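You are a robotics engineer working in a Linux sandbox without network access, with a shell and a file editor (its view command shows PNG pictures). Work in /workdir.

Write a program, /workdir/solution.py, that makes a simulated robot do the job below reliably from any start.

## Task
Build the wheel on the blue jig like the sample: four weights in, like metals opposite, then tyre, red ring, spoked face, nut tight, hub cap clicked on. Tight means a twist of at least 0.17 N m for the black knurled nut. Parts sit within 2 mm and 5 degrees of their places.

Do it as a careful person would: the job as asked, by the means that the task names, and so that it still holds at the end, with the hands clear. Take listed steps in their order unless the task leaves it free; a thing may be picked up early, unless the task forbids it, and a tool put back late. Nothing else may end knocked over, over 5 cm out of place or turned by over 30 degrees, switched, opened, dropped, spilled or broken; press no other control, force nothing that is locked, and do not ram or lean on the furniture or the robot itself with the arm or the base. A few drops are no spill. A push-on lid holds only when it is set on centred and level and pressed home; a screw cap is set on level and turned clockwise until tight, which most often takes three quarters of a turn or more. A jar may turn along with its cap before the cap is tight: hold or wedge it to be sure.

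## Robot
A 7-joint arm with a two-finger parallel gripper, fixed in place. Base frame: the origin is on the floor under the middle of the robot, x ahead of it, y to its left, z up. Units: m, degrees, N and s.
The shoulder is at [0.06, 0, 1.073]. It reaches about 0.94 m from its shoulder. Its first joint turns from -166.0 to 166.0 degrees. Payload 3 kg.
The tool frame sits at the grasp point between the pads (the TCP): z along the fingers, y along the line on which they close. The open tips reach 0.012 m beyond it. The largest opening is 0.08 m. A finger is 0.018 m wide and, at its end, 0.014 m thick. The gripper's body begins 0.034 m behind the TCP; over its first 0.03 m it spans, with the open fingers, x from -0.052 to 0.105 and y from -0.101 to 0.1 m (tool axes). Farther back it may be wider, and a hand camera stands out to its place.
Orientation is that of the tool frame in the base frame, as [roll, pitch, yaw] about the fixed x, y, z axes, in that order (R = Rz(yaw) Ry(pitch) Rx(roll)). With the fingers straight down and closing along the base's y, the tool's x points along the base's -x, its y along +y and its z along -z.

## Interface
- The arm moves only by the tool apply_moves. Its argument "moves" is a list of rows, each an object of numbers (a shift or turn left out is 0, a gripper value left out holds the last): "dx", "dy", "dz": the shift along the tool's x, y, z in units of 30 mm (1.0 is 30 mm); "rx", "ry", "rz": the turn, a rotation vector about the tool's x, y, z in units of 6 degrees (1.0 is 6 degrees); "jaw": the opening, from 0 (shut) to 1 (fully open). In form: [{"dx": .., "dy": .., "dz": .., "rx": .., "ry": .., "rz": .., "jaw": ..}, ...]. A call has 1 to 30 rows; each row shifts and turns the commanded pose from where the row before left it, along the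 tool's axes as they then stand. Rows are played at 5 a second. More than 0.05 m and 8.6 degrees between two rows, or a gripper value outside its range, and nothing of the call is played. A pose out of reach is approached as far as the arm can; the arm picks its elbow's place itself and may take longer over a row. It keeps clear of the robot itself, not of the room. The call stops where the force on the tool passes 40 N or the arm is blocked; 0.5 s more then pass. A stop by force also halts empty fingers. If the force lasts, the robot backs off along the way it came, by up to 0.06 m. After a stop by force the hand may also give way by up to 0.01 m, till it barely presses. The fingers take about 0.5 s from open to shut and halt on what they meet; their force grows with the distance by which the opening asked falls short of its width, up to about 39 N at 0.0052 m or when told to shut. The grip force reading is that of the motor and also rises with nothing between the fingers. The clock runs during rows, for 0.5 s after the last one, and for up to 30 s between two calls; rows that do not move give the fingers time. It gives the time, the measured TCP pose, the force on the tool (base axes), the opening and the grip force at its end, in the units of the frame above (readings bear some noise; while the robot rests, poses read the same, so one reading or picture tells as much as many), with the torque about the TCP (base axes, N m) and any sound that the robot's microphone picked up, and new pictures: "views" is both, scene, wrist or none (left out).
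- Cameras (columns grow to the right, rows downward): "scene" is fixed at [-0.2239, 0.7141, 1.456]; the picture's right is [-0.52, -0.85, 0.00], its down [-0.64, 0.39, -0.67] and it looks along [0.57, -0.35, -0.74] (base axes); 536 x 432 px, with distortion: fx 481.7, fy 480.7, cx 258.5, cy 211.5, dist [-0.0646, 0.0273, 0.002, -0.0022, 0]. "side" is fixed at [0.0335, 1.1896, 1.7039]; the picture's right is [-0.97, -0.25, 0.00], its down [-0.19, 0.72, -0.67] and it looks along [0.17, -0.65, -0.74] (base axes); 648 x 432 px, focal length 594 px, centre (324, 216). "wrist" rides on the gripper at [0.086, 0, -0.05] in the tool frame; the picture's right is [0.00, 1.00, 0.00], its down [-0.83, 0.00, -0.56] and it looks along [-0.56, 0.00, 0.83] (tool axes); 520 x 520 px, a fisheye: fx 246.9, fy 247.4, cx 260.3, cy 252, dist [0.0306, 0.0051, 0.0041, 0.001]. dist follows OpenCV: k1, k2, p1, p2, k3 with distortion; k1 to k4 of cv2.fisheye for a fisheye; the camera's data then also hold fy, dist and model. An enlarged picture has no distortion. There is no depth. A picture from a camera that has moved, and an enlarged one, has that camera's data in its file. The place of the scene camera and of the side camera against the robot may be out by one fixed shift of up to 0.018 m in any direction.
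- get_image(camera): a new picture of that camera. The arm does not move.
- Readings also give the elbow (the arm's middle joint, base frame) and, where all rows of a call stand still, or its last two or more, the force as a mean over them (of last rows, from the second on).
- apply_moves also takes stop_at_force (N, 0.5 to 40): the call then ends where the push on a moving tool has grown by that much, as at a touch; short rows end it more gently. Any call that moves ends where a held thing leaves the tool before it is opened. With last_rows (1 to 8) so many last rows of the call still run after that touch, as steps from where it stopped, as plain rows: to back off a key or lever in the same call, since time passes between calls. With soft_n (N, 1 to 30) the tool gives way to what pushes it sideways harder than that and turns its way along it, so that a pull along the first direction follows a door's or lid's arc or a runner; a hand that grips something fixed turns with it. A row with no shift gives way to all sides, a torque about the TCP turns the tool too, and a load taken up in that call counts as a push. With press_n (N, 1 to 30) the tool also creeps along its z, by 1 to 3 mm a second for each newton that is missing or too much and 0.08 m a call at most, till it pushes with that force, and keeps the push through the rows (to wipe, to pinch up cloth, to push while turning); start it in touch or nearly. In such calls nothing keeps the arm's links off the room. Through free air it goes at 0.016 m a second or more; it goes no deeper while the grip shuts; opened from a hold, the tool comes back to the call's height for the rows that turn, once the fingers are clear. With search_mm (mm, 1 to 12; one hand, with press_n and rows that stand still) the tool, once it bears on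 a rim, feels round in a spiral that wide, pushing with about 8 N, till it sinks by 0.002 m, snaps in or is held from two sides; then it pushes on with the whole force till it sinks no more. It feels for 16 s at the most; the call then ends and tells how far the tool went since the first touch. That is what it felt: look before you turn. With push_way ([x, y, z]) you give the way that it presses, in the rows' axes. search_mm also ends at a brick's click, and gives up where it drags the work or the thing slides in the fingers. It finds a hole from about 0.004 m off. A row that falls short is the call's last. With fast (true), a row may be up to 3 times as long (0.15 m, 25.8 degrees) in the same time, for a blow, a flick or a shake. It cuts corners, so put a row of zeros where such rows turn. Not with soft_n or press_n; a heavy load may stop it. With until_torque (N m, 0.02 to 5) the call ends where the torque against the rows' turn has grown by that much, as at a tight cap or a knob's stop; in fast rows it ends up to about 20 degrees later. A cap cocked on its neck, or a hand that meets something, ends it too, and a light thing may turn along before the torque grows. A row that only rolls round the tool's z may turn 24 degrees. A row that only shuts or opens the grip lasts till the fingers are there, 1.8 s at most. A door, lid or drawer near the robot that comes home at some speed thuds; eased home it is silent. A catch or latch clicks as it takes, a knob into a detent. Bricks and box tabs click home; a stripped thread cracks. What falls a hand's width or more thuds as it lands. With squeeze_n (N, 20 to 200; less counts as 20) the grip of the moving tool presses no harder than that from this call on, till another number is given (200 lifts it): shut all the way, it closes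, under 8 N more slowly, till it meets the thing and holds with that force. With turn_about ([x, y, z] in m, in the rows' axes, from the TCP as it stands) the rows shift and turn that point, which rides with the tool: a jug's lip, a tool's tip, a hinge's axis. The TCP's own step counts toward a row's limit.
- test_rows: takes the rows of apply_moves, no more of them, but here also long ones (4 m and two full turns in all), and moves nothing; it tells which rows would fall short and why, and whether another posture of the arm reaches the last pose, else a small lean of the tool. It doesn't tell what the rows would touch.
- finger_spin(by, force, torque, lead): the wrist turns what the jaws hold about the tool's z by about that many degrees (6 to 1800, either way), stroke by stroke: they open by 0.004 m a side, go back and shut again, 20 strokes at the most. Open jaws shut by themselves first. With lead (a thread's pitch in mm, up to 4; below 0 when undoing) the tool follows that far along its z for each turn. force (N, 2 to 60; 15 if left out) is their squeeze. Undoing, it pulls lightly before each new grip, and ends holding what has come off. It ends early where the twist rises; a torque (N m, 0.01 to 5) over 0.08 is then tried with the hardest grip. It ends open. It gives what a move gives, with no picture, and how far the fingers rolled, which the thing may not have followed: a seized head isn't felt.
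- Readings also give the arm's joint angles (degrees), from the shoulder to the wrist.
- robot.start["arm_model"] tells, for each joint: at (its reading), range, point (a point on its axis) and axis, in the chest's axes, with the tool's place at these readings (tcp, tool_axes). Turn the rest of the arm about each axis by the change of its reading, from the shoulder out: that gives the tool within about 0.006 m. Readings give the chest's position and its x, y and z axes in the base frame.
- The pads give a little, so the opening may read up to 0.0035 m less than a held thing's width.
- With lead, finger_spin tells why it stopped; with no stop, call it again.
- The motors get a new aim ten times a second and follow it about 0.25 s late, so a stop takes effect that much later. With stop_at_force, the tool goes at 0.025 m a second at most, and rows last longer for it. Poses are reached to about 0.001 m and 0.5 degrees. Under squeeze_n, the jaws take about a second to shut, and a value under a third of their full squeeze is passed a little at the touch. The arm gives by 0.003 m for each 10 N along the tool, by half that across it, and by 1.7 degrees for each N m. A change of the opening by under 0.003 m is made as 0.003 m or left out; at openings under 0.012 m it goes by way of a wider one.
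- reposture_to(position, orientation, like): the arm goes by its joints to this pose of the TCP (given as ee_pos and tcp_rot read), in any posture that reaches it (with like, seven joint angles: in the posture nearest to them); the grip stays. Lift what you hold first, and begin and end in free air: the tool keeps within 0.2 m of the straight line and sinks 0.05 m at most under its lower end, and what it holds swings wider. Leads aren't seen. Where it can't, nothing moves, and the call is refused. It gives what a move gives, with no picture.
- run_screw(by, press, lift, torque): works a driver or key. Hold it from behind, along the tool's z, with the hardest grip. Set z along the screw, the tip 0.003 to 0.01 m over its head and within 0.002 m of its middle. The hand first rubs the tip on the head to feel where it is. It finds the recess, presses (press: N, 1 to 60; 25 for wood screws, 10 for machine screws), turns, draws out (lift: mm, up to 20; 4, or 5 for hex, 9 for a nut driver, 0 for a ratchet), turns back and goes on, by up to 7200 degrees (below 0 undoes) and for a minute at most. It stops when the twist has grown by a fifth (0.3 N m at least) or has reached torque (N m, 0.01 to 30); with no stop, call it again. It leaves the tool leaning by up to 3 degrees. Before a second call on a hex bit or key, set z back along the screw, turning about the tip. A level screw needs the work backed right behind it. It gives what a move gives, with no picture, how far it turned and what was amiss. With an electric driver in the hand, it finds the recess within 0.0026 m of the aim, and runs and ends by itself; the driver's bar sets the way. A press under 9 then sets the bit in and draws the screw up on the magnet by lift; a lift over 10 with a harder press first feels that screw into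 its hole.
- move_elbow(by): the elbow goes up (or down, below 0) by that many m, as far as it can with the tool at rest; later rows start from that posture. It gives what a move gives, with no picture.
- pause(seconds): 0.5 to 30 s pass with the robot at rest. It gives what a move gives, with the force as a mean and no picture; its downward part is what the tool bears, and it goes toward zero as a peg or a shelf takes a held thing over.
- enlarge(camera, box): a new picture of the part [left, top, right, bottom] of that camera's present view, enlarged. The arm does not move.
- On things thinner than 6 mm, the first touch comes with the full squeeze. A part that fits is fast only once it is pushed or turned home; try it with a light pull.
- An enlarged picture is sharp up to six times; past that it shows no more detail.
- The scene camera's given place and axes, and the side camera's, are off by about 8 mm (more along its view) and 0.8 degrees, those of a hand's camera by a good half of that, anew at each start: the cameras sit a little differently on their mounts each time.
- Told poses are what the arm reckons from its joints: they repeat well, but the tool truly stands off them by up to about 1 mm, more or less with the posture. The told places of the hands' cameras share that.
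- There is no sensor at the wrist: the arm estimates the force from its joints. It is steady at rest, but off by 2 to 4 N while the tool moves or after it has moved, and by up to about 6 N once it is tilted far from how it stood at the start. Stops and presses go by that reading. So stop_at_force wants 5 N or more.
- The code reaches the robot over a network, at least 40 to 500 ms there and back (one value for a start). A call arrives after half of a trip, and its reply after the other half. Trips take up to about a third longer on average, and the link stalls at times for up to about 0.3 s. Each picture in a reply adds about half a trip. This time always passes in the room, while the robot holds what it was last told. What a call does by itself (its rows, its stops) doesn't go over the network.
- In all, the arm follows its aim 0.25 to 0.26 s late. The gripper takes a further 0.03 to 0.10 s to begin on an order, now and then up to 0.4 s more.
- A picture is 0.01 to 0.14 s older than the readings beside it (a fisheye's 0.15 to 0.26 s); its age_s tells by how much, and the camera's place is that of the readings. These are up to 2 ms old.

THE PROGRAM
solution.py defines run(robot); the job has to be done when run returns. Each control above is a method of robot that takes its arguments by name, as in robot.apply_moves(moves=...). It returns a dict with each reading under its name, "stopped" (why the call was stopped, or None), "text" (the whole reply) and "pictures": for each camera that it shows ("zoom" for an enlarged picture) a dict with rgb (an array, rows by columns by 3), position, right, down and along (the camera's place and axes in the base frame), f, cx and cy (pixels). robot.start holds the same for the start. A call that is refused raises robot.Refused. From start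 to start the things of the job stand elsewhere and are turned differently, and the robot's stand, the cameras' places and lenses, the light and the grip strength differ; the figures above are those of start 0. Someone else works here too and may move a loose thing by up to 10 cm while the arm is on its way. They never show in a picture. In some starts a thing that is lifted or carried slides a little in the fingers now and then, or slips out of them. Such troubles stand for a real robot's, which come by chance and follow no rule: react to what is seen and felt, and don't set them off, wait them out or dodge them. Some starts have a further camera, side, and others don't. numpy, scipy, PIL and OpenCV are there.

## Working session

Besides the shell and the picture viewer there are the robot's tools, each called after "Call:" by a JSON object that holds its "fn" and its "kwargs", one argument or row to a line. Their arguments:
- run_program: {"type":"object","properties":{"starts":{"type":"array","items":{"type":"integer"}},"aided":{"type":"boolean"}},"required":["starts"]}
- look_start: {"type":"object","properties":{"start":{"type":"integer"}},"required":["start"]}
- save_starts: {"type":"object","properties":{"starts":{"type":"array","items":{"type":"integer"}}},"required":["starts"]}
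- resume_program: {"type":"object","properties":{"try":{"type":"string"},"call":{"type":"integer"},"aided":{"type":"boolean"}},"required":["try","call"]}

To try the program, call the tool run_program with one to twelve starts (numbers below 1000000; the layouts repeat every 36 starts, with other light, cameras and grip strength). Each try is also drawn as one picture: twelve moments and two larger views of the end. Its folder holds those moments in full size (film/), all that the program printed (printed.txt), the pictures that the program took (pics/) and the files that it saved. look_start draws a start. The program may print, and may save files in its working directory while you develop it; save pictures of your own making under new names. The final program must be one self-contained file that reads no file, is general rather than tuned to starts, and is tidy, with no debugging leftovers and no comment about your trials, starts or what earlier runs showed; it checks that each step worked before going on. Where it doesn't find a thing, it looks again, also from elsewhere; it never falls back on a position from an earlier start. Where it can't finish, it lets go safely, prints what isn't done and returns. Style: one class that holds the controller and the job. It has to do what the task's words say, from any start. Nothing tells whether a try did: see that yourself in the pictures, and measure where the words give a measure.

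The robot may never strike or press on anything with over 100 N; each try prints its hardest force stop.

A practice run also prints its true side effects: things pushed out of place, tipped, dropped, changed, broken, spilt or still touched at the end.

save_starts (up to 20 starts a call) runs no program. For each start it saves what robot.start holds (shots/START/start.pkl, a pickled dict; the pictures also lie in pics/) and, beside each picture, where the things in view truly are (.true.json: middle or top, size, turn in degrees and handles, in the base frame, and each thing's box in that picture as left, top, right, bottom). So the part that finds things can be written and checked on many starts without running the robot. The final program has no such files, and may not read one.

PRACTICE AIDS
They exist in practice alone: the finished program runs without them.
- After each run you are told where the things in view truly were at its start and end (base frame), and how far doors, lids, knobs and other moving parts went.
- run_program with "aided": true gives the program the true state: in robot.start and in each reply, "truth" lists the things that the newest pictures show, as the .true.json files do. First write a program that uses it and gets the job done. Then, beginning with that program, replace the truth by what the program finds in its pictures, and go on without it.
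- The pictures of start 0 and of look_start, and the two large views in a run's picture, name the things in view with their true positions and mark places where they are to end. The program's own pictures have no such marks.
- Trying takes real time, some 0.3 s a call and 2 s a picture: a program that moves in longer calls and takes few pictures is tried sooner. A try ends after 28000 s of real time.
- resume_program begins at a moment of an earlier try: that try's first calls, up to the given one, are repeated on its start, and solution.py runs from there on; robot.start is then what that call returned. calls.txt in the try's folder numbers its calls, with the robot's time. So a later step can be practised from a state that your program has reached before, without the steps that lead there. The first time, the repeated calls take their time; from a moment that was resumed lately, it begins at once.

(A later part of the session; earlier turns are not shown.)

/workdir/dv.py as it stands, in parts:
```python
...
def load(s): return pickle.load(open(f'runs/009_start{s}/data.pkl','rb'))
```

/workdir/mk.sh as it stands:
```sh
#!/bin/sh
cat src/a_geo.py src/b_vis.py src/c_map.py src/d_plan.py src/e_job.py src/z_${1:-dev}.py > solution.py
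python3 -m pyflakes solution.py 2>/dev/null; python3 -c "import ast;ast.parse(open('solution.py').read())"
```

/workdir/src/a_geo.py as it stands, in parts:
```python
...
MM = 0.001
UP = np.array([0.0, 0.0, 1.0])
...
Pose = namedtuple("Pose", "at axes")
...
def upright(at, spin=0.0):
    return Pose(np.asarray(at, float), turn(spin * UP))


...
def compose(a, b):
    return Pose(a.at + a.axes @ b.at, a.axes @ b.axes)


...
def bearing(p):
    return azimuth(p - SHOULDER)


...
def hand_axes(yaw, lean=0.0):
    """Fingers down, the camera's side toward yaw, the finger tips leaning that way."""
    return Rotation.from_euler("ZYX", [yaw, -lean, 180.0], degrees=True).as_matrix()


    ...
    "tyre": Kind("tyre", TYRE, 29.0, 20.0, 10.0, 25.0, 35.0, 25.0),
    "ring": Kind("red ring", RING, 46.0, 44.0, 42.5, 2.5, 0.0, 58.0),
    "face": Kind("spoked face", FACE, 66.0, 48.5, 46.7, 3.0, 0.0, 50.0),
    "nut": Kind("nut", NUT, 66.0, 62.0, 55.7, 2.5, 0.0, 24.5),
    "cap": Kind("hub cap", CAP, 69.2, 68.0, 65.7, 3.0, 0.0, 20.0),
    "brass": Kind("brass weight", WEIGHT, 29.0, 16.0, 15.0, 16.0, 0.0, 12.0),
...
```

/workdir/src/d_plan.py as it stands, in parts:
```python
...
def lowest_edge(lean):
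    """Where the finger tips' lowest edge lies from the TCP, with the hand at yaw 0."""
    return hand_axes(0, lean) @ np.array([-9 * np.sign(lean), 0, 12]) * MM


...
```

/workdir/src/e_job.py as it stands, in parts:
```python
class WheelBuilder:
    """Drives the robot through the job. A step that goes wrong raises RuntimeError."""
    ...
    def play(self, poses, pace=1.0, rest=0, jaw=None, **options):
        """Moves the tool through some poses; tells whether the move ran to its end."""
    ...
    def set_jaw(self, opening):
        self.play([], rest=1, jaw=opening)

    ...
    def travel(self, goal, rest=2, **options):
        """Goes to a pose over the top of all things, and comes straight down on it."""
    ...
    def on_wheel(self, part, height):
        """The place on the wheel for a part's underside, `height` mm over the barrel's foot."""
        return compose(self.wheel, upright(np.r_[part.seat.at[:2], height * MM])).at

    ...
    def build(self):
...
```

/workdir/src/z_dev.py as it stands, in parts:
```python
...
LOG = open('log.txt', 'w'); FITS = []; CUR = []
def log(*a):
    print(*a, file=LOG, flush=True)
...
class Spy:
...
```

```bash
cd /workdir && awk '/fit_part nut/{p=1} p' runs/014_start4/log.txt | grep -v "^      fit" | cut -c1-260; grep MISS runs/014_start{4,8,6}/log.txt | cut -d: -f2 | tr '\n' ';'
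```

```text
256s c193 > fit_part nut
256s c193 > take nut 
   plan nut  -> cost 1.0 lean 0 grip [ 0.   0.  14.5] swings 300 301
   sight nut  8 -> [392.4 464.1 750. ]
   take  -> True
264s c199 > insert nut
      c206 {} at [394.4 620.4 842.4] F [0.6, -2.5, 1.7] T [0.14, 0.07, 0.02] w 0.0237 stopped in row 1: the force on the tool changed by as much as was asked; the commanded pose now lies on the ro   
272s c206 > let_go 
274s c208 > screw_down nut 6.3
      c212 {'until_torque': 0.3} at [394.1 620.5 841.8] F [2.6, -1.0, 1.4] T [-0.01, 0.27, 0.03] w 0.0237   [-179.8, 0.2, -103.9] 
stroke True 22 23 5.688888888888886
      c216 {'until_torque': 0.3} at [394.3 620.5 841.8] F [-1.6, -5.7, 3.0] T [0.36, 0.01, 0.02] w 0.0237   [-179.9, -0.4, -104.2] 
stroke True 22 23 5.077777777777776
      c220 {'until_torque': 0.3} at [394.  620.2 841.3] F [0.2, -6.0, 4.5] T [0.2, 0.07, -0.09] w 0.0237   [-179.8, -0.2, -104.1] 
stroke True 22 23 4.466666666666665
      c224 {'until_torque': 0.3} at [393.8 620.4 839.8] F [0.6, -5.3, -0.1] T [0.04, 0.13, 0.05] w 0.0237   [-179.7, -0.2, -103.8] 
stroke True 22 23 3.855555555555554
      c228 {'until_torque': 0.3} at [393.9 619.9 840.3] F [1.1, -4.0, 3.1] T [0.25, 0.27, 0.12] w 0.0239   [179.9, -0.4, -104.2] 
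stroke True 22 23 3.2444444444444427
      c232 {'until_torque': 0.3} at [393.9 620.8 838.5] F [2.7, -5.4, -0.8] T [0.26, 0.05, -0.02] w 0.0241   [-179.9, -0.3, -104.4] 
stroke True 22 23 2.6333333333333315
      c236 {'until_torque': 0.3} at [394.  620.1 838.7] F [0.8, -1.6, -1.3] T [0.0, 0.06, 0.09] w 0.0239   [179.8, 0.0, -104.3] 
stroke True 22 23 2.0222222222222204
      c240 {'until_torque': 0.3} at [394.3 620.1 837.2] F [1.9, -3.1, -1.2] T [0.21, 0.28, 0.06] w 0.0238   [179.8, -0.1, -104.3] 
stroke True 22 23 1.4111111111111092
      c244 {'until_torque': 0.3} at [393.5 620.1 837.6] F [1.7, -4.6, 3.0] T [0.09, 0.36, -0.06] w 0.0237   [-179.7, -0.1, -104.2] 
stroke True 22 23 0.7999999999999982
      c248 {'until_torque': 0.3} at [394.3 620.3 836.1] F [1.4, -1.4, 1.7] T [0.05, 0.24, 0.0] w 0.0237   [179.9, -0.3, -104.1] 
stroke True 22 23 0.1888888888888871
      c252 {'until_torque': 0.3} at [394.1 620.5 836.4] F [1.4, -1.8, 2.2] T [-0.02, 0.11, 0.02] w 0.0237   [-179.8, 0.0, -104.4] 
stroke True 22 23 -0.42222222222222394
      c256 {'until_torque': 0.3} at [394.3 620.5 835.5] F [0.5, -5.5, -1.0] T [0.2, 0.39, -0.06] w 0.0239   [-180.0, -0.3, -104.1] 
stroke True 22 23 -1.033333333333335
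      c260 {'until_torque': 0.3} at [394.1 620.4 835.7] F [1.1, -1.4, -0.3] T [0.13, 0.19, 0.03] w 0.0237 stopped in row 13: the torque grew by the amount asked; the commanded pose is now the measured one  [180.0, 0.1, -27.0] 
stroke False 12 23 -1.3666666666666683
      c264 {'until_torque': 0.3} at [394.4 620.5 836.4] F [4.2, 0.0, 0.8] T [0.17, 0.38, 0.07] w 0.0232 stopped in row 3: the torque grew by the amount asked; the commanded pose is now the measured one  [179.9, -0.3, 63.7] 
stroke False 1 23 -1.394444444444446
      c266 {} at [394.3 621.2 835. ] F [0.8, -0.6, 1.5] T [0.16, 0.11, -0.07] w 0.0314   [-179.9, 0.2, 71.9] 
      c267 {} at [394.4 621.2 835.1] F [1.2, -1.3, 0.4] T [0.12, 0.2, -0.08] w 0.0238   [-179.9, 0.2, 71.9] 
      c268 {} at [394.8 621.2 835.1] F [2.4, -1.8, 0.0] T [0.11, 0.19, 0.04] w 0.0238   [180.0, 0.1, 68.1] 
      c269 {} at [394.7 621.2 835.5] F [2.1, -0.7, 0.2] T [0.15, 0.25, 0.09] w 0.0237   [-180.0, 0.1, 64.0] 
      c270 {} at [394.8 621.2 835.5] F [2.0, -2.2, 1.2] T [0.21, 0.32, 0.26] w 0.0237   [-180.0, 0.1, 60.3] 
      c271 {} at [394.9 621.2 835.6] F [2.6, 1.2, 0.3] T [-0.21, 0.25, 0.28] w 0.0237   [180.0, 0.1, 56.2] 
      c272 {} at [394.9 621.2 835.5] F [1.7, -0.4, 0.3] T [-0.03, 0.21, 0.31] w 0.0237   [180.0, 0.1, 52.3] 
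      c273 {} at [395.1 621.2 835.5] F [3.2, -2.3, -1.7] T [0.07, 0.41, 0.24] w 0.0237   [-180.0, 0.1, 48.4] 
      c274 {} at [395.  621.1 835.6] F [4.3, -2.4, 2.1] T [-0.11, 0.24, 0.27] w 0.0237   [179.8, 0.0, 44.2] 
      c275 {} at [395.1 621.2 835.6] F [3.1, -2.7, -0.4] T [0.15, 0.15, 0.15] w 0.0237   [179.7, 0.0, 40.4] 
      c276 {} at [395.  621.1 835.6] F [4.9, -2.3, 1.3] T [0.03, 0.38, 0.32] w 0.0237   [179.9, 0.1, 36.2] 
      c277 {} at [395.  621.1 835.7] F [2.0, -3.2, 0.4] T [0.08, 0.03, 0.24] w 0.0237   [179.8, 0.1, 32.3] 
      c278 {} at [394.4 621.3 835.7] F [1.7, -0.7, 0.8] T [0.12, 0.34, 0.05] w 0.0316   [179.8, 0.1, 31.8] 
MISS nut [ 0.1 -0.4 -0.8] 0.7
439s c284 > fit_part cap
439s c284 > take cap 
   plan cap  -> cost 6.5 lean 0 grip [ 0.  0. 15.] swings 241 301
   sight cap  8 -> [393.1 724.5 750. ]
   take  -> True
446s c290 > insert cap
      c298 {'stop_at_force': 25} at [394.6 620.5 845.1] F [-2.5, -10.4, 20.6] T [-0.01, 0.31, 0.03] w 0.019  ['heard: snap']  snap
457s c298 > let_go 
MISS cap [-0.1 -0.3 -1.3] 0.3
mount [  1.2   1.  -10.8  -0.1  -0.1  -0.2] wheel [394.5 621.1 765.2] cpu 30.616432767
MISS brass [-0.  -0.6  0.5] 0.3;MISS brass [-0.6 -0.4 -0.2] 0.1;MISS steel [-0.5 -0.2  0.1] 0.4;MISS steel [-0.2  0.2 -0.9] 0.2;MISS tyre [-1.4  0.4 -1. ] 0.2;MISS ring [-0.2  0.2  0. ] 1.3;MISS face [-0.7 -0.2 -0.6] 0.1;MISS nut [ 0.1 -0.4 -0.8] 0.7;MISS cap [-0.1 -0.3 -1.3] 0.3;MISS brass [ 0.1 -0.3 -0.1] 0.2;MISS brass [ 1.  -0.   0.1] 1.1;MISS steel [-0.7  0.1  0.7] 0.1;MISS steel [-0.4  0.1  0.5] 0.2;MISS tyre [1.4 0.3 1.3] 0.1;MISS ring [ 0.2 -0.7 -0. ] 0.1;MISS face [ 0.4  0.  -0.2] 0.0;MISS nut [-0.2  0.5 -0.4] 0.8;MISS cap [-0.5  0.1 -0.3] 0.4;MISS brass [-0.2 -0.  -0.5] 0.4;MISS brass [-0.6 -0.1 -0.5] 0.1;MISS steel [0.5 0.  0.6] 0.7;MISS steel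 [-0.8 -0.1 -0.1] 0.3;MISS tyre [-0.5 -0.2  0.1] 0.2;MISS ring [ 0.1 -0.2 -0.6] 0.2;MISS face [ 0.3 -0.2 -1. ] 0.2;MISS nut [-0.6  0.6  4.8] 0.7;MISS nut [-1.   0.5 -0.4] 0.1;MISS cap [-0.9  0.1 -1. ] 0.3;
```

```bash
cd /workdir && for s in 8 6; do awk '/fit_part nut/{p=1} p' runs/014_start$s/log.txt | grep -v "^      fit" | grep -v "^stroke True" | sed -e "s/{'until_torque': 0.3}//" -e 's/stopped in row/ROW/' -e 's/: the torque grew.*one//' | cut -c1-150; done; ls -la --time-style=full-iso runs/014_start*/log.txt runs/014_start*/f000.jpg | cut -c30-
```

```text
302s c209 > fit_part nut
302s c209 > take nut 
   plan nut  -> cost 1.0 lean 0 grip [ 0.   0.  14.5] swings 302 300
   sight nut  8 -> [585.9 549.  750. ]
   take  -> True
309s c214 > insert nut
318s c221 > let_go 
321s c223 > screw_down nut 6.3
      c227  at [395.6 670.5 842.1] F [-2.3, -3.1, -0.3] T [-0.13, 0.17, -0.04] w 0.0238   [179.6, -0.1, -96.1] 
      c231  at [395.2 670.2 841.5] F [-2.2, -2.6, 4.0] T [-0.06, 0.03, 0.04] w 0.0238   [179.8, -0.2, -96.0] 
      c235  at [395.5 669.7 840.7] F [-0.1, -3.2, 1.0] T [-0.04, 0.17, 0.05] w 0.0238   [179.7, 0.0, -96.0] 
      c239  at [394.8 670.2 840.1] F [-3.1, -1.5, 2.5] T [-0.24, -0.15, -0.07] w 0.024   [179.8, -0.2, -96.3] 
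      c243  at [395.5 669.9 838.9] F [-1.3, -0.7, -0.2] T [-0.08, 0.09, 0.02] w 0.0242   [179.7, 0.0, -96.3] 
      c247  at [395.4 670.6 838.8] F [-2.0, 0.7, 0.0] T [-0.27, 0.16, -0.07] w 0.0242   [179.8, -0.1, -96.2] 
      c251  at [395.1 669.8 837.9] F [-1.3, 0.6, 1.0] T [-0.27, 0.21, 0.04] w 0.0242   [179.9, -0.1, -96.3] 
      c255  at [395.6 670.4 837.1] F [-1.5, -0.8, -1.5] T [-0.03, 0.12, 0.04] w 0.0238   [179.7, -0.2, -96.1] 
      c259  at [395.2 669.9 836.6] F [0.5, 0.6, -1.7] T [-0.06, 0.03, 0.03] w 0.0238 ROW 22  [179.8, 0.1, -94.5] 
stroke False 22 23 0.7999999999999982
      c263  at [395.4 670.2 836.7] F [-3.3, -2.2, 3.6] T [-0.21, 0.06, -0.04] w 0.024   [179.8, -0.2, -96.2] 
      c267  at [395.1 670.  835.4] F [-2.0, -3.5, 0.1] T [-0.12, 0.14, 0.09] w 0.024   [-180.0, -0.3, -96.4] 
      c271  at [395.3 669.8 835.6] F [-2.5, -3.0, -0.8] T [-0.17, 0.26, -0.01] w 0.0242   [179.8, -0.3, -96.4] 
      c275  at [394.9 670.3 835.4] F [-2.6, 1.0, -0.7] T [-0.14, -0.18, 0.07] w 0.0238   [-179.9, -0.1, -96.2] 
      c279  at [395.8 670.1 836. ] F [-1.1, 2.3, -0.7] T [-0.28, -0.13, 0.04] w 0.024 ROW 13  [-179.9, 0.1, -11.1] 
stroke False 11 23 -1.9500000000000017
      c283  at [395.2 670.4 835.8] F [-0.7, 0.7, 0.1] T [-0.17, 0.15, -0.07] w 0.0238   [179.7, 0.0, -96.0] 
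494s c286 > fit_part nut
494s c286 > screw_down nut 6.3
      c290  at [395.1 669.8 843.1] F [-3.9, 0.5, 6.5] T [-0.5, 0.07, 0.05] w 0.0121   [180.0, 0.0, -95.7] 
      c294  at [395.4 670.4 840.8] F [-0.4, 1.4, -0.8] T [-0.11, -0.15, 0.04] w 0.0235 ROW 21  [-180.0, 0.1, -74.5] 
stroke False 19 23 5.161111111111109
      c298  at [396.  670.4 841.2] F [-0.2, 0.8, -0.5] T [-0.11, -0.02, 0.14] w 0.0238 ROW 6  [-179.8, 0.0, 43.6] 
stroke False 5 23 5.0222222222222195
      c302  at [396.1 671.1 840.7] F [-2.3, 1.2, 1.2] T [-0.19, -0.3, -0.01] w 0.0235 ROW 6  [-179.8, 0.0, 42.9] 
stroke False 5 23 4.88333333333333
      c306  at [395.3 670.7 841.1] F [0.0, 1.9, -1.2] T [-0.3, 0.11, 0.17] w 0.0235   [179.9, 0.2, -95.8] 
      c310  at [395.6 670.9 840. ] F [-1.0, 2.8, -0.5] T [-0.23, -0.31, 0.11] w 0.0235 ROW 3  [-179.7, 0.0, 70.8] 
stroke False 1 23 4.244444444444442
      c312 {} at [395.6 670.2 839.8] F [-0.6, 1.4, -0.5] T [-0.16, -0.12, 0.01] w 0.0317   [-179.7, 0.1, 79.8] 
      c313 {} at [395.2 670.3 839.8] F [-1.9, 1.7, -1.4] T [-0.11, -0.17, 0.03] w 0.0233   [-179.8, 0.1, 79.8] 
      c314 {} at [395.2 670.5 839.8] F [-1.8, 0.0, -0.1] T [0.07, -0.23, 0.07] w 0.0233   [-179.8, 0.1, 76.0] 
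      c315 {} at [395.2 670.4 839.8] F [-1.9, 0.3, 1.6] T [-0.02, -0.27, 0.16] w 0.0233   [-179.8, 0.1, 72.2] 
      c316 {} at [395.2 670.5 839.8] F [0.8, 0.7, -1.9] T [-0.09, -0.09, 0.21] w 0.0233   [-179.9, 0.0, 68.3] 
      c317 {} at [395.2 670.5 839.8] F [0.6, 2.8, -1.2] T [-0.32, -0.1, 0.21] w 0.0235   [180.0, 0.0, 64.4] 
      c318 {} at [395.2 670.4 839.8] F [-0.2, 0.6, -1.7] T [-0.07, -0.21, 0.15] w 0.0238   [-180.0, 0.0, 60.3] 
      c319 {} at [395.2 670.4 839.8] F [-0.8, 1.5, 0.4] T [-0.16, -0.2, 0.15] w 0.0238   [-180.0, 0.0, 56.1] 
      c320 {} at [395.3 670.4 839.8] F [-1.0, 2.5, -1.4] T [-0.23, -0.13, 0.1] w 0.0235   [-180.0, 0.0, 51.9] 
      c321 {} at [395.2 670.3 839.8] F [-1.0, 0.3, -1.4] T [-0.08, -0.16, 0.08] w 0.0235   [-180.0, 0.0, 48.2] 
      c322 {} at [395.2 670.3 839.9] F [-0.5, 1.0, -0.9] T [-0.05, -0.12, 0.16] w 0.0233   [180.0, 0.0, 44.1] 
      c323 {} at [395.3 670.3 839.9] F [-0.2, -0.3, -0.7] T [0.03, -0.13, 0.2] w 0.0233   [-180.0, 0.0, 40.3] 
      c324 {} at [395.2 670.3 839.9] F [0.2, 0.0, -1.7] T [0.02, -0.08, 0.06] w 0.0323   [-180.0, 0.0, 39.8] 
MISS nut [-0.2  0.5 -0.4] 0.8
579s c330 > fit_part cap
579s c330 > take cap 
   plan cap  -> cost 0.5 lean 0 grip [ 0.  0. 15.] swings 267 300
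   sight cap  8 -> [427.5 559.6 750. ]
   take  -> True
586s c336 > insert cap
      c344 {'stop_at_force': 25} at [394.7 670.2 845. ] F [-5.5, -5.3, 15.7] T [-0.06, -0.02, 0.07] w 0.0191  ['heard: snap']  snap
597s c344 > let_go 
MISS cap [-0.5  0.1 -0.3] 0.4
mount [-2.7 -2.2 -1.5  0.1 -0.2  0.4] wheel [396.2 670.7 765.2] cpu 31.71336336
473s c280 > fit_part nut
473s c280 > take nut 
   plan nut  -> cost 1.7 lean 10 grip [ 0.   0.  15.9] swings 326 300
   sight nut  8 -> [168.7 803.2 750. ]
   take  -> True
481s c285 > insert nut
491s c292 > let_go 
494s c294 > screw_down nut 6.3
      c298  at [396.3 669.5 841.6] F [-0.4, 1.8, 0.4] T [-0.09, 0.33, 0.07] w 0.0241   [179.7, 0.0, -96.3] 
      c302  at [396.3 669.7 841. ] F [-1.7, 0.1, 0.7] T [-0.15, 0.16, -0.02] w 0.0236   [179.8, -0.3, -96.0] 
      c306  at [396.2 669.8 840.4] F [-3.1, 1.1, 0.1] T [0.06, 0.32, 0.04] w 0.0236   [179.7, -0.1, -96.1] 
      c310  at [395.8 669.7 839.9] F [-1.0, 2.1, 2.6] T [-0.16, 0.25, 0.09] w 0.0236   [-180.0, 0.2, -96.1] 
      c314  at [396.6 669.3 840.2] F [-0.1, 0.8, 1.9] T [0.03, 0.33, 0.1] w 0.0239 ROW 3  [-179.7, 0.0, 59.8] 
stroke False 3 23 3.7722222222222204
      c316 {} at [396.8 669.2 839.1] F [1.6, 1.3, 2.2] T [-0.04, 0.34, -0.05] w 0.0319   [-179.7, -0.1, 79.8] 
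      c317 {} at [396.3 669.4 839.2] F [0.3, 1.6, 1.1] T [-0.07, 0.33, -0.07] w 0.0242   [-179.7, -0.1, 79.8] 
      c318 {} at [395.8 669.7 839. ] F [0.7, 1.3, 1.0] T [-0.09, 0.23, -0.09] w 0.0242   [179.9, 0.0, 76.1] 
      c319 {} at [395.9 669.4 839.1] F [0.8, 2.3, 0.2] T [-0.04, 0.3, -0.11] w 0.0242   [179.9, 0.0, 71.9] 
      c320 {} at [396.1 669.6 839.1] F [1.4, 2.2, -0.4] T [-0.15, 0.27, -0.04] w 0.0242   [-179.9, 0.1, 68.0] 
      c321 {} at [395.8 669.7 839. ] F [0.6, 2.0, 1.3] T [-0.15, 0.14, -0.01] w 0.0242   [-180.0, 0.1, 64.1] 
      c322 {} at [395.9 669.6 839.1] F [-1.7, 1.7, 1.5] T [0.0, 0.1, 0.01] w 0.0242   [-180.0, 0.0, 60.1] 
      c323 {} at [395.9 669.6 839. ] F [0.0, 2.1, 1.9] T [-0.18, 0.2, 0.0] w 0.0242   [-179.9, 0.0, 56.0] 
      c324 {} at [396.  669.5 839.1] F [-1.6, 1.8, 0.9] T [0.07, 0.05, 0.05] w 0.0242   [-179.8, 0.0, 51.9] 
      c325 {} at [395.9 669.5 839.1] F [0.8, 1.6, 1.1] T [-0.14, 0.22, 0.09] w 0.0242   [-179.8, 0.0, 48.2] 
      c326 {} at [395.9 669.8 839. ] F [0.0, 0.0, 0.5] T [-0.02, 0.15, 0.06] w 0.0242   [180.0, 0.1, 44.0] 
      c327 {} at [396.  669.8 839. ] F [-1.3, 0.2, 0.5] T [0.06, 0.12, 0.11] w 0.0242   [-180.0, 0.2, 40.0] 
      c328 {} at [396.7 669.8 839.7] F [0.0, -0.2, 1.1] T [0.16, 0.04, 0.13] w 0.0322   [-180.0, 0.1, 40.0] 
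MISS nut [-0.6  0.6  4.8] 0.7
577s c334 > fit_part nut
577s c334 > screw_down nut 4.792
      c337  at [396.1 670.1 842.3] F [-2.1, -0.7, 5.1] T [-0.08, 0.32, -0.06] w 0.0235   [179.7, 0.0, -95.8] 
      c341  at [397.  669.4 838.7] F [-0.9, -0.3, -1.5] T [0.06, 0.15, 0.11] w 0.0239   [179.9, -0.2, -95.9] 
      c345  at [396.  669.6 839.2] F [-2.0, 0.9, 1.5] T [0.05, 0.17, 0.04] w 0.0241   [179.6, 0.1, -95.9] 
      c349  at [396.3 669.6 838.7] F [-2.6, -0.2, 1.9] T [-0.08, 0.11, 0.17] w 0.0242   [179.6, -0.2, -96.2] 
      c353  at [395.8 669.1 837.7] F [-1.5, 0.5, 1.6] T [0.17, 0.32, -0.05] w 0.0242   [179.6, -0.1, -96.2] 
      c357  at [395.8 669.  837.4] F [-2.0, -0.1, 1.9] T [0.01, 0.21, 0.16] w 0.0236   [179.9, 0.2, -96.3] 
      c361  at [396.6 668.7 836.2] F [-1.0, 0.9, 1.7] T [-0.08, 0.5, -0.11] w 0.0236   [179.6, -0.1, -96.0] 
      c365  at [396.1 669.4 835.7] F [-1.5, 2.1, 2.1] T [0.05, 0.06, -0.01] w 0.0238   [179.9, 0.2, -96.0] 
      c369  at [396.4 668.6 835.1] F [1.5, 1.2, -0.1] T [-0.14, 0.04, 0.26] w 0.0242 ROW 17  [-180.0, 0.0, -45.1] 
stroke False 16 23 -0.541822604140406
      c373  at [396.1 670.  836. ] F [0.1, 2.1, 3.2] T [-0.1, 0.21, 0.2] w 0.024 ROW 6  [-179.9, 0.2, 44.7] 
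stroke False 4 23 -0.6529337152515171
      c377  at [396.  669.3 835.7] F [0.4, -0.7, 1.3] T [0.19, 0.18, 0.14] w 0.0241 ROW 3  [-180.0, 0.0, 73.9] 
stroke False 1 23 -0.6807114930292949
      c379 {} at [396.4 669.3 835.9] F [0.9, 1.0, 2.6] T [0.01, 0.0, 0.01] w 0.0311   [179.9, 0.0, 79.9] 
      c380 {} at [396.  669.5 836. ] F [-0.2, 1.2, 2.7] T [0.07, 0.02, 0.08] w 0.0236   [179.9, 0.0, 79.9] 
      c381 {} at [396.  669.6 836.1] F [1.1, 0.2, 1.4] T [0.0, 0.03, 0.19] w 0.0236   [-180.0, 0.1, 76.4] 
      c382 {} at [396.  669.6 836.1] F [-1.8, -0.1, 1.8] T [-0.05, 0.2, 0.21] w 0.0239   [-179.8, 0.2, 72.4] 
      c383 {} at [395.9 669.5 836.1] F [-3.2, -0.4, 1.5] T [-0.16, 0.11, 0.03] w 0.024   [-179.9, 0.2, 68.4] 
      c384 {} at [395.9 669.5 836.1] F [-2.9, -1.9, 2.6] T [0.05, 0.14, 0.04] w 0.0242   [-179.8, 0.2, 64.2] 
      c385 {} at [395.8 669.4 836. ] F [-2.8, 3.3, 1.6] T [-0.07, 0.09, -0.01] w 0.0242   [-179.9, -0.1, 60.4] 
      c386 {} at [395.9 669.5 836.1] F [-1.7, 2.5, 1.3] T [0.15, 0.13, 0.12] w 0.0241   [-179.7, 0.2, 56.3] 
      c387 {} at [396.1 669.8 836.1] F [1.6, 1.2, 1.6] T [-0.05, 0.35, 0.11] w 0.0239   [-179.7, 0.0, 52.2] 
      c388 {} at [396.  670.  835.9] F [-1.9, 0.8, 2.6] T [-0.1, 0.31, 0.2] w 0.0236   [-180.0, 0.3, 48.4] 
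      c389 {} at [396.1 669.9 836. ] F [-2.9, -1.4, 2.2] T [0.18, 0.14, 0.23] w 0.0236   [-179.9, 0.4, 44.3] 
      c390 {} at [396.1 669.9 836. ] F [-1.6, -0.5, 1.6] T [0.18, -0.02, 0.19] w 0.0238   [-179.8, 0.1, 40.5] 
      c391 {} at [396.5 669.6 836. ] F [-1.2, -1.1, 2.1] T [0.07, -0.22, -0.04] w 0.0318   [-179.7, 0.0, 39.9] 
MISS nut [-1.   0.5 -0.4] 0.1
727s c397 > fit_part cap
727s c397 > take cap 
   plan cap  -> cost 0.5 lean 0 grip [ 0.  0. 15.] swings 297 300
   sight cap  8 -> [512.4 552.3 750. ]
   take  -> True
734s c402 > insert cap
      c410 {'stop_at_force': 25} at [396.3 670.1 845.1] F [-1.7, -3.5, 19.3] T [-0.05, 0.27, 0.13] w 0.0191  ['heard: snap']  snap
746s c410 > let_go 
MISS cap [-0.9  0.1 -1. ] 0.3
mount [ 1.7 -3.   4.4 -0.   0.1  0.3] wheel [396.5 669.9 765.5] cpu 44.691672394
8 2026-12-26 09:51:24.945457343 +0000 runs/014_start27/f000.jpg
5 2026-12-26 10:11:59.148603308 +0000 runs/014_start27/log.txt
9 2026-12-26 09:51:31.809266061 +0000 runs/014_start4/f000.jpg
8 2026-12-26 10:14:20.248610054 +0000 runs/014_start4/log.txt
7 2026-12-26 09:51:42.040891877 +0000 runs/014_start6/f000.jpg
3 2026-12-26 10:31:13.984658517 +0000 runs/014_start6/log.txt
1 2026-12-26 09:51:29.074936967 +0000 runs/014_start8/f000.jpg
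3 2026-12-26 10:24:24.356638934 +0000 runs/014_start8/log.txt
```

```bash
cd /workdir && python3 - <<'EOF'
import os,re,time
for run in ['013_start8','014_start4','014_start6','014_start27']:
    d='runs/'+run; t0=os.path.getmtime(d+'/f000.jpg'); cur=None; out=[]
    for l in open(d+'/log.txt'):
        m=re.match(r'(\d+)s c(\d+) > (fit_part|screw_down|set_aside)',l)
        if m: cur=m.groups()
        m=re.match(r'\s+fit (\d+)',l)
        if m and cur:
            out.append(f"{cur[0]}s/c{cur[1]}:{os.path.getmtime(d+'/f%03d.jpg'%int(m.group(1)))-t0:.0f}"); cur=None
    print(run,' '.join(out[:16]))
EOF
nproc; ls runs/014_start4 | grep -v "^f[0-9]"; ls runs/014_start4/pics | wc -l; sed -n 255,262p runs/014_start4/calls.txt | cut -c1-200; ps aux --sort=-%cpu | head -5 | cut -c1-200
```

```text
013_start8 76s/c43:54 100s/c61:82 124s/c79:113 148s/c97:142 174s/c115:182 204s/c137:229 227s/c154:273 231s/c156:283
014_start4 80s/c50:154 105s/c71:234 132s/c93:309 160s/c114:379 186s/c135:448 208s/c154:506 233s/c174:573 256s/c193:644 274s/c208:1247 439s/c284:1269
014_start6 98s/c50:177 129s/c71:270 160s/c93:348 193s/c114:430 198s/c117:453 257s/c149:597 264s/c152:622 282s/c161:663 298s/c169:689 324s/c185:745 387s/c222:877 414s/c241:928 443s/c261:995 473s/c280:1064 494s/c294:1405 577s/c334:2253
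014_start27 132s/c69:312 149s/c85:357 166s/c101:403 182s/c117:445 199s/c134:490 216s/c150:537 232s/c166:583 249s/c182:628 266s/c199:674 282s/c215:717 299s/c231:757 315s/c247:789 332s/c264:823 348s/c280:859 365s/c296:894 381s/c312:925
2
calls.txt
film
film.png
log.txt
pics
printed.txt
solution.py
154
255 389.1 s apply_moves
256 398.3 s apply_moves
257 399.4 s apply_moves
258 401.7 s apply_moves
259 402.8 s apply_moves
260 407.6 s apply_moves
261 408.6 s apply_moves
262 410.3 s apply_moves
USER       PID %CPU %MEM    VSZ   RSS TTY      STAT START   TIME COMMAND
root         1  0.3  0.3  64980 13060 ?        S<Ll 08:01   0:29 /process_api --firecracker-init --addr 0.0.0.0:2024 --max-ws-buffer-size 32768 --block-local-connections --log-vsock-port 5002 --contro
root      1263  0.2  0.0      0     0 ?        I    08:17   0:23 [kdamond.0]
root      2889  0.0  0.0      0     0 ?        I    10:32   0:00 [kworker/1:2-events]
```

```bash
cd /workdir && cat > src/x_exp.py <<'EOF'
import numpy as np
def run(robot):
    def show(tag, r):
        t = r.get('truth', [])
        t = t['things'] if isinstance(t, dict) else t
        g = {x['name'].split()[-1]: x for x in t if x['name'] in ('black knurled nut', 'spoked wheel face', 'grey rim barrel')}
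        print(tag, 'yaw', r['tcp_rot'][2], 'Tz', r['torque'][2], 'w', r['grip_width'], 'gf', r['grip_force'], {k: v.get('turn', v.get('turned')) for k, v in g.items()}, g.get('nut', {}).get('middle'), r.get('heard', ''))
        return g
    r = robot.apply_moves(moves=[{'jaw': 0}], views='wrist'); g = show('shut', r); print(g.get('nut'))
    r = robot.apply_moves(moves=[{'rz': 2}] * 4 + [{}] * 6, views='wrist'); show('', r)
    for i in range(20):
        r = robot.apply_moves(moves=[{'rz': 0.5}] * 2 + [{}] * 6, views='wrist'); show(i, r)
    print(r['text'])
EOF
cp src/x_exp.py solution.py
```

```text
(no output)
```

Call:
{"fn": "resume_program", "kwargs": {
  "try": "014_start4",
  "call": 258,
  "aided": true
}}

```text
start 4: the program ran to its end; ended at 454 s after 22 calls; force stops 0; side effects: rim nut is still touched; picture: runs/015_start4/film.png
truly, at the start (base frame, m): brass wheel weight middle [0.075, 0.557, 0.763], turned 88.0 degrees; brass wheel weight middle [0.074, 0.677, 0.763], turned 148.0 degrees; steel wheel weight middle [0.09, 0.636, 0.763], turned -91.0 degrees; steel wheel weight middle [0.162, 0.665, 0.763], turned -160.0 degrees; knobbly crawler tyre middle [0.282, 0.552, 0.768], turned -35.0 degrees; red bead ring middle [0.111, 0.495, 0.754], turned -74.0 degrees; spoked wheel face middle [0.163, 0.608, 0.754], turned 0.0 degrees; black knurled nut middle [0.392, 0.463, 0.757], turned -76.0 degrees; yellow hub cap middle [0.393, 0.724, 0.755], turned -176.0 degrees; fresh cell middle [0.041, 0.75, 0.759], turned 0.0 degrees; fresh cell middle [0.06, 0.75, 0.759], turned 0.0 degrees; fresh cell middle [0.079, 0.75, 0.759], turned 0.0 degrees; cell tray middle [0.07, 0.75, 0.759], turned 0.0 degrees; fresh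 cell middle [0.098, 0.75, 0.759], turned 0.0 degrees
truly, at the end (base frame, m): brass wheel weight middle [0.41, 0.619, 0.794], turned 51.0 degrees; brass wheel weight middle [0.379, 0.622, 0.794], turned 102.0 degrees; steel wheel weight middle [0.393, 0.604, 0.794], turned 138.0 degrees; steel wheel weight middle [0.396, 0.636, 0.794], turned 78.0 degrees; knobbly crawler tyre middle [0.394, 0.62, 0.794], turned -52.0 degrees; red bead ring middle [0.394, 0.621, 0.812], turned -106.0 degrees; spoked wheel face middle [0.395, 0.62, 0.816], turned -28.0 degrees; black knurled nut middle [0.395, 0.62, 0.827], turned -137.0 degrees; yellow hub cap middle [0.393, 0.724, 0.755], turned -176.0 degrees; grey rim barrel middle [0.395, 0.62, 0.799], turned -6.0 degrees; wooden weight block middle [0.257, 0.658, 0.756], turned 0.0 degrees; finished sample wheel middle [0.56, 0.67, 0.788], turned 0.0 degrees; sample sign middle [0.56, 0.575, 0.763], turned 0.0 degrees; steel parts dish middle [0.28, 0.785, 0.771], turned 0.0 degrees; parts scale tare button middle [0.555, 0.784, 0.769], slid to -0.0 (shut 0.0, open 0.002); parts scale middle [0.5, 0.87, 0.759], turned 0.0 degrees
truly, parts that move: top amber parts case right latch turns from 0 (shut) to 90 (open) degrees: -0 at the start, -0 to -0 on the way, -0 at the end; middle amber parts case right latch turns from 0 (shut) to 90 (open) degrees: -0 at the start, -0 to -0 on the way, -0 at the end; parts scale tare button slides from 0 (shut) to 2 (open) mm: -0 at the start, -0 to -0 on the way, -0 at the end
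w 72.1 Tz 0.02 w 0.0241 gf 33.0 {'face': None, 'nut': None, 'barrel': None} None 
{'name': 'black knurled nut', 'centre': [0.395, 0.62, 0.828], 'size': [0.025, 0.025, 0.014], 'yaw': -19.0, 'tilt': 0, 'foot_top_z': [0.821, 0.834]}
 yaw 23.6 Tz 0.08 w 0.0241 gf 32.8 {'face': None, 'nut': None, 'barrel': None} None 
0 yaw 17.8 Tz 0.11 w 0.0241 gf 32.9 {'face': None, 'nut': None, 'barrel': None} None 
1 yaw 11.8 Tz 0.01 w 0.0241 gf 33.4 {'face': None, 'nut': None, 'barrel': None} None 
2 yaw 5.9 Tz 0.16 w 0.0241 gf 33.4 {'face': None, 'nut': None, 'barrel': None} None 
3 yaw 0.0 Tz 0.13 w 0.0241 gf 33.1 {'face': None, 'nut': None, 'barrel': None} None 
4 yaw -6.0 Tz 0.08 w 0.0238 gf 33.3 {'face': None, 'nut': None, 'barrel': None} None 
5 yaw -12.0 Tz 0.16 w 0.0237 gf 33.0 {'face': None, 'nut': None, 'barrel': None} None 
6 yaw -17.9 Tz 0.15 w 0.0237 gf 32.7 {'face': None, 'nut': None, 'barrel': None} None 
7 yaw -23.8 Tz 0.2 w 0.0237 gf 32.8 {'face': None, 'nut': None, 'barrel': None} None 
8 yaw -29.7 Tz 0.14 w 0.0237 gf 33.0 {'face': None, 'nut': None, 'barrel': None} None 
9 yaw -35.9 Tz 0.12 w 0.0237 gf 33.1 {'face': None, 'nut': None, 'barrel': None} None 
10 yaw -41.8 Tz 0.21 w 0.0237 gf 33.1 {'face': None, 'nut': None, 'barrel': None} None 
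11 yaw -47.7 Tz 0.29 w 0.0237 gf 32.6 {'face': None, 'nut': None, 'barrel': None} None 
12 yaw -53.9 Tz 0.19 w 0.0237 gf 33.0 {'face': None, 'nut': None, 'barrel': None} None 
13 yaw -59.8 Tz 0.29 w 0.0237 gf 32.8 {'face': None, 'nut': None, 'barrel': None} None 
14 yaw -65.8 Tz 0.21 w 0.0237 gf 32.4 {'face': None, 'nut': None, 'barrel': None} None 
15 yaw -71.9 Tz 0.16 w 0.0239 gf 33.0 {'face': None, 'nut': None, 'barrel': None} None 
16 yaw -77.7 Tz 0.15 w 0.0241 gf 33.5 {'face': None, 'nut': None, 'barrel': None} None 
17 yaw -83.9 Tz 0.2 w 0.0237 gf 33.0 {'face': None, 'nut': None, 'barrel': None} None 
18 yaw -89.7 Tz 0.17 w 0.0237 gf 32.9 {'face': None, 'nut': None, 'barrel': None} None 
19 yaw -95.7 Tz 0.3 w 0.0237 gf 33.2 {'face': None, 'nut': None, 'barrel': None} None 
clock: 453.3
ee_pos: [0.3943, 0.6213, 0.8356]
tcp_rot: [179.7, 0.0, -95.7]
ft_force: [3.0, -1.2, 0.3]
mean force: [2.98, -1.42, 0.35]
torque: [0.08, 0.34, 0.3]
grip_width: 0.0237
grip_force: 33.2
joint angles: [90.1, 51.5, -36.2, 86.7, 35.4, 53.7, -41.5]
elbow: [0.108, 0.289, 1.217]
joints allow a turn about the tool's z of: [170.0, -210.0]
chest position: [0.0, 0.0001, 1.0731]
chest axes: [[1.0, 0.0, 0.0], [0.0, 1.0, 0.0], [0.0, 0.0, 1.0]]
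```

```bash
cd /workdir && cat > src/x_exp.py <<'EOF'
import numpy as np
OUT = open('log.txt', 'w')
def run(robot):
    def show(tag, r):
        t = r.get('truth', [])
        t = t['things'] if isinstance(t, dict) else t
        g = {x['name'].split()[-1]: x for x in t if x['name'] in ('black knurled nut', 'spoked wheel face', 'grey rim barrel')}
        print(tag, r['tcp_rot'][2], 'Tz', r['torque'][2], 'w', r['grip_width'], {k: v.get('yaw') for k, v in g.items()}, r.get('heard', ''), file=OUT, flush=True)
        return g
    r = robot.apply_moves(moves=[{'jaw': 0}], views='wrist'); g = show('shut', r)
    r = robot.apply_moves(moves=[{'rz': 2}] * 4 + [{}] * 2, views='wrist'); show('', r)
    for i in range(20):
        r = robot.apply_moves(moves=[{'rz': 0.5}] * 2 + [{}] * 1, views='wrist'); show(i, r)
    r = robot.apply_moves(moves=[{'jaw': 0.4}], views='wrist'); show('open', r)
    r = robot.apply_moves(moves=[{'rz': -4}] * 4, views='wrist'); show('back', r)
    for tq in (0.2, 0.3, 0.5):
        r = robot.finger_spin(by=90, force=40, torque=tq, lead=1.25); print(r['text'][-700:], file=OUT)
        r = robot.get_image(camera='wrist'); r = robot.apply_moves(moves=[{}], views='wrist'); show('spin %s' % tq, r)
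EOF
cp src/x_exp.py solution.py
```

```text
(no output)
```

Call:
{"fn": "resume_program", "kwargs": {
  "try": "014_start4",
  "call": 258,
  "aided": true
}}

```text
start 4: the program ran to its end; ended at 475 s after 33 calls; force stops 0; side effects: none; picture: runs/016_start4/film.png
truly, at the start (base frame, m): brass wheel weight middle [0.075, 0.557, 0.763], turned 88.0 degrees; brass wheel weight middle [0.074, 0.677, 0.763], turned 148.0 degrees; steel wheel weight middle [0.09, 0.636, 0.763], turned -91.0 degrees; steel wheel weight middle [0.162, 0.665, 0.763], turned -160.0 degrees; knobbly crawler tyre middle [0.282, 0.552, 0.768], turned -35.0 degrees; red bead ring middle [0.111, 0.495, 0.754], turned -74.0 degrees; spoked wheel face middle [0.163, 0.608, 0.754], turned 0.0 degrees; black knurled nut middle [0.392, 0.463, 0.757], turned -76.0 degrees; yellow hub cap middle [0.393, 0.724, 0.755], turned -176.0 degrees; fresh cell middle [0.041, 0.75, 0.759], turned 0.0 degrees; fresh cell middle [0.06, 0.75, 0.759], turned 0.0 degrees; fresh cell middle [0.079, 0.75, 0.759], turned 0.0 degrees; cell tray middle [0.07, 0.75, 0.759], turned 0.0 degrees; fresh cell middle [0.098, 0.75, 0.759], turned 0.0 degrees
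truly, at the end (base frame, m): brass wheel weight middle [0.411, 0.619, 0.794], turned 53.0 degrees; knobbly crawler tyre middle [0.394, 0.62, 0.794], turned -50.0 degrees; red bead ring middle [0.394, 0.621, 0.812], turned -104.0 degrees; spoked wheel face middle [0.395, 0.62, 0.816], turned -26.0 degrees; black knurled nut middle [0.395, 0.62, 0.827], turned -138.0 degrees; yellow hub cap middle [0.393, 0.724, 0.755], turned -176.0 degrees; grey rim barrel middle [0.395, 0.62, 0.799], turned -5.0 degrees; wooden weight block middle [0.257, 0.658, 0.756], turned 0.0 degrees; finished sample wheel middle [0.56, 0.67, 0.788], turned 0.0 degrees; sample sign middle [0.56, 0.575, 0.763], turned 0.0 degrees; steel parts dish middle [0.28, 0.785, 0.771], turned 0.0 degrees; parts scale tare button middle [0.555, 0.784, 0.769], slid to -0.0 (shut 0.0, open 0.002); parts scale middle [0.5, 0.87, 0.759], turned 0.0 degrees; greasy drive gear middle [0.33, 0.935, 0.754], turned 0.0 degrees; fresh cell middle [0.098, 0.75, 0.759], turned 0.0 degrees; fresh cell middle [0.079, 0.75, 0.759], turned 0.0 degrees
truly, parts that move: parts scale tare button slides from 0 (shut) to 2 (open) mm: -0 at the start, -0 to -0 on the way, -0 at the end
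```

```bash
cd /workdir && grep -vE "^(chest|elbow|joint|ee_pos|ft_force|clock)" runs/016_start4/log.txt
```

```text
shut 72.1 Tz 0.02 w 0.0241 {'face': -20.0, 'nut': -19.0, 'barrel': -4.0} 
 23.6 Tz 0.13 w 0.0241 {'face': -22.0, 'nut': -68.0, 'barrel': -5.0} 
0 17.8 Tz 0.08 w 0.0241 {'face': -22.0, 'nut': -73.0, 'barrel': -5.0} 
1 11.8 Tz 0.15 w 0.0241 {'face': -22.0, 'nut': -79.0, 'barrel': -5.0} 
2 6.1 Tz 0.17 w 0.0241 {'face': -22.0, 'nut': -85.0, 'barrel': -6.0} 
3 0.1 Tz 0.2 w 0.0241 {'face': -23.0, 'nut': -90.0, 'barrel': -6.0} 
4 -5.8 Tz 0.16 w 0.0239 {'face': -23.0, 'nut': -90.0, 'barrel': -6.0} 
5 -12.0 Tz 0.05 w 0.0237 {'face': -23.0, 'nut': -90.0, 'barrel': -5.0} 
6 -17.8 Tz 0.11 w 0.0237 {'face': -23.0, 'nut': -92.0, 'barrel': -6.0} 
7 -23.8 Tz 0.18 w 0.0237 {'face': -24.0, 'nut': -98.0, 'barrel': -6.0} 
8 -30.1 Tz 0.3 w 0.0237 {'face': -24.0, 'nut': -104.0, 'barrel': -6.0} 
9 -35.8 Tz 0.2 w 0.0237 {'face': -24.0, 'nut': -109.0, 'barrel': -6.0} 
10 -41.8 Tz 0.31 w 0.0237 {'face': -25.0, 'nut': -115.0, 'barrel': -6.0} 
11 -47.7 Tz 0.26 w 0.0237 {'face': -25.0, 'nut': -120.0, 'barrel': -7.0} 
12 -53.6 Tz 0.29 w 0.0237 {'face': -26.0, 'nut': -125.0, 'barrel': -7.0} 
13 -59.7 Tz 0.24 w 0.0237 {'face': -26.0, 'nut': -131.0, 'barrel': -7.0} 
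14 -65.7 Tz 0.36 w 0.0237 {'face': -27.0, 'nut': -135.0, 'barrel': -7.0} 
15 -71.6 Tz 0.25 w 0.0239 {'face': -27.0, 'nut': -135.0, 'barrel': -7.0} 
16 -77.9 Tz 0.19 w 0.0239 {'face': -26.0, 'nut': -135.0, 'barrel': -6.0} 
17 -84.0 Tz 0.12 w 0.0237 {'face': -26.0, 'nut': -135.0, 'barrel': -6.0} 
18 -89.9 Tz 0.22 w 0.0237 {'face': -26.0, 'nut': -135.0, 'barrel': -6.0} 
19 -95.6 Tz 0.38 w 0.0237 {'face': -27.0, 'nut': -137.0, 'barrel': -7.0} 
open -96.1 Tz 0.16 w 0.0316 {'face': -25.0, 'nut': -135.0, 'barrel': -5.0} 
back 0.3 Tz 0.04 w 0.0316 {'face': -25.0, 'nut': -135.0, 'barrel': -5.0} 
tcp_rot: [179.9, 0.1, -5.8]
mean force: [0.27, -1.13, -2.23]
torque: [0.14, 0.03, 0.04]
grip_width: 0.0368
grip_force: 0.0
fingers rolled: 2.0
strokes: 2
stopped: the twist at the wrist rose to the torque asked for
spin 0.2 -5.8 Tz 0.04 w 0.0368 {'face': -23.0, 'nut': -133.0, 'barrel': -3.0} 
tcp_rot: [179.9, 0.1, -34.9]
mean force: [0.06, -1.76, 1.41]
torque: [0.26, 0.14, 0.02]
grip_width: 0.0377
grip_force: 0.1
fingers rolled: 49.0
strokes: 2
stopped: the twist at the wrist rose to the torque asked for
spin 0.3 -34.9 Tz 0.02 w 0.0377 {'face': -26.0, 'nut': -136.0, 'barrel': -5.0} 
tcp_rot: [180.0, -0.2, -124.8]
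mean force: [1.21, -0.62, 0.32]
torque: [0.23, 0.15, -0.12]
grip_width: 0.0377
grip_force: 0.0
fingers rolled: 90.0
strokes: 2
spin 0.5 -124.8 Tz -0.1 w 0.0377 {'face': -26.0, 'nut': -138.0, 'barrel': -5.0} 
```

```bash
cd /workdir && for d in runs/0{01,02,03,04,05,06,07,08,09,10,11}_*; do echo $d $(grep -ohE "(grip_force:|gf|force) [0-9]{2}\.[0-9]" $d/printed.txt | sort | uniq -c | sort -rn | head -2 | tr '\n' ' '); done; python3 - <<'EOF'
import pickle
s=pickle.load(open('shots/6/start.pkl','rb')); print([k for k in s]); print(s['text'][:1500])
EOF
```

```text
runs/001_*
runs/002_*
runs/003_start0
runs/004_start2
runs/005_start4
runs/006_start4
runs/007_start4
runs/008_start4
runs/009_start26
runs/009_start27
runs/009_start29
runs/009_start33
runs/009_start6
runs/009_start8
runs/010_start6
runs/011_start27
['stopped', 'text', 'clock', 'ee_pos', 'tcp_rot', 'ft_force', 'torque', 'grip_width', 'grip_force', 'joint angles', 'elbow', 'chest position', 'chest axes', 'pictures', 'arm_model']
clock: 0.0
ee_pos: [0.3643, 0.306, 1.0637]
tcp_rot: [-180.0, 0.0, -180.0]
ft_force: [0.0, 0.0, 0.0]
torque: [0.0, 0.0, 0.0]
grip_width: 0.08
grip_force: 0.0
joint angles: [45.1, -19.5, 0.1, 140.6, 0.0, 58.9, 45.1]
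elbow: [0.0401, -0.02, 1.3979]
chest position: [0.0002, 0.0001, 1.0729]
chest axes: [[1.0, 0.0, 0.0], [0.0, 1.0, 0.0], [0.0, 0.0, 1.0]]grep: runs/001_*/printed.txt: No such file or directory
grep: runs/002_*/printed.txt: No such file or directory
```

```bash
cd /workdir && python3 - <<'EOF'
s=open('src/a_geo.py').read()
s=s.replace('46.0, 44.0, 42.5,','46.0, 43.5, 42.2,').replace('66.0, 48.5, 46.7,','66.0, 47.5, 45.7,').replace('66.0, 62.0, 55.7,','66.0, 62.0, 54.6,').replace('69.2, 68.0, 65.7,','68.1, 67.5, 64.6,')
open('src/a_geo.py','w').write(s)
EOF
cat > src/z_exp.py <<'EOF'
EOF
cat src/z_dev.py > src/z_exp.py; cat >> src/z_exp.py <<'EOF'

def show(b, tag):
    r = b.reading
    t = r.get('truth', []); t = t['things'] if isinstance(t, dict) else t
    g = {x['name'].split()[-1]: x for x in t}
    return r['torque'][2], r['grip_width'], g['nut']['yaw'] - g['barrel']['yaw'] if 'nut' in g and 'barrel' in g else None
def screw(self, nut, height):
    op = 0.0315
    def tools(tip, shift, lean, n, step=8, first=370):
        grip = Pose(np.array([shift * MM, 0, tip * MM - lowest_edge(lean)[2]]), hand_axes(0, lean))
        return [compose(upright(self.on_wheel(nut, nut.kind.seat), bearing(self.wheel.at) + first - step * i), grip) for i in range(n)]
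    stroke = tools(2.5, 0, 0, 13, 23.5)
    self.travel(Pose(stroke[0].at + height * MM * UP, stroke[0].axes), jaw=op)
    while height > -0.2:
        self.set_jaw(0)
        self.play([Pose(t.at + max(height - 0.0816 * i, 0) * MM * UP, t.axes) for i, t in enumerate(stroke)][1:], pace=3, views='wrist')
        height -= 0.0816 * 12
        log(self.reading['clock'], 'stroke', round(height, 2), show(self, ''), self.reading['ft_force'], self.reading['grip_force'], self.reading['joint angles'])
        self.set_jaw(op)
        self.play([Pose(t.at + max(height, 0) * MM * UP, t.axes) for t in stroke[-2::-1]], pace=3)
    for tip, shift, lean in ((2.5, 0, 0), (2.5, 0, 0), (0.8, 0, 0), (2.5, 5, 0), (1.5, 0, 12), (2.5, -5, 0)):
        st = tools(tip, shift, lean, 13, 5 if (tip, shift) != (2.5, 0) else 10)
        self.play(st[:1], pace=2, rest=1); self.set_jaw(0); out = []
        for i, t in enumerate(st[1:]):
            self.play([t], views='wrist' if i % 4 == 3 else 'none'); out.append(show(self, ''))
        log(self.reading['clock'], tip, shift, lean, 'T', [o[0] for o in out], 'mean', round(np.mean([o[0] for o in out[1:]]), 3), 'w', [round(o[1] * 1e4) % 100 for o in out], 'nut', [o[2] for o in out[3::4]])
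        self.set_jaw(op)
    raise KeyboardInterrupt
WheelBuilder.screw_down = screw
def run(robot):
    b = WheelBuilder(Spy(robot)); CUR.append(b)
    b.parts = b.parts[6:8]
    try: b.build()
    except KeyboardInterrupt: pass
    except Exception: traceback.print_exc(file=LOG); print(traceback.format_exc()[-400:])
EOF
sh mk.sh exp
```

```text
(no output)
```

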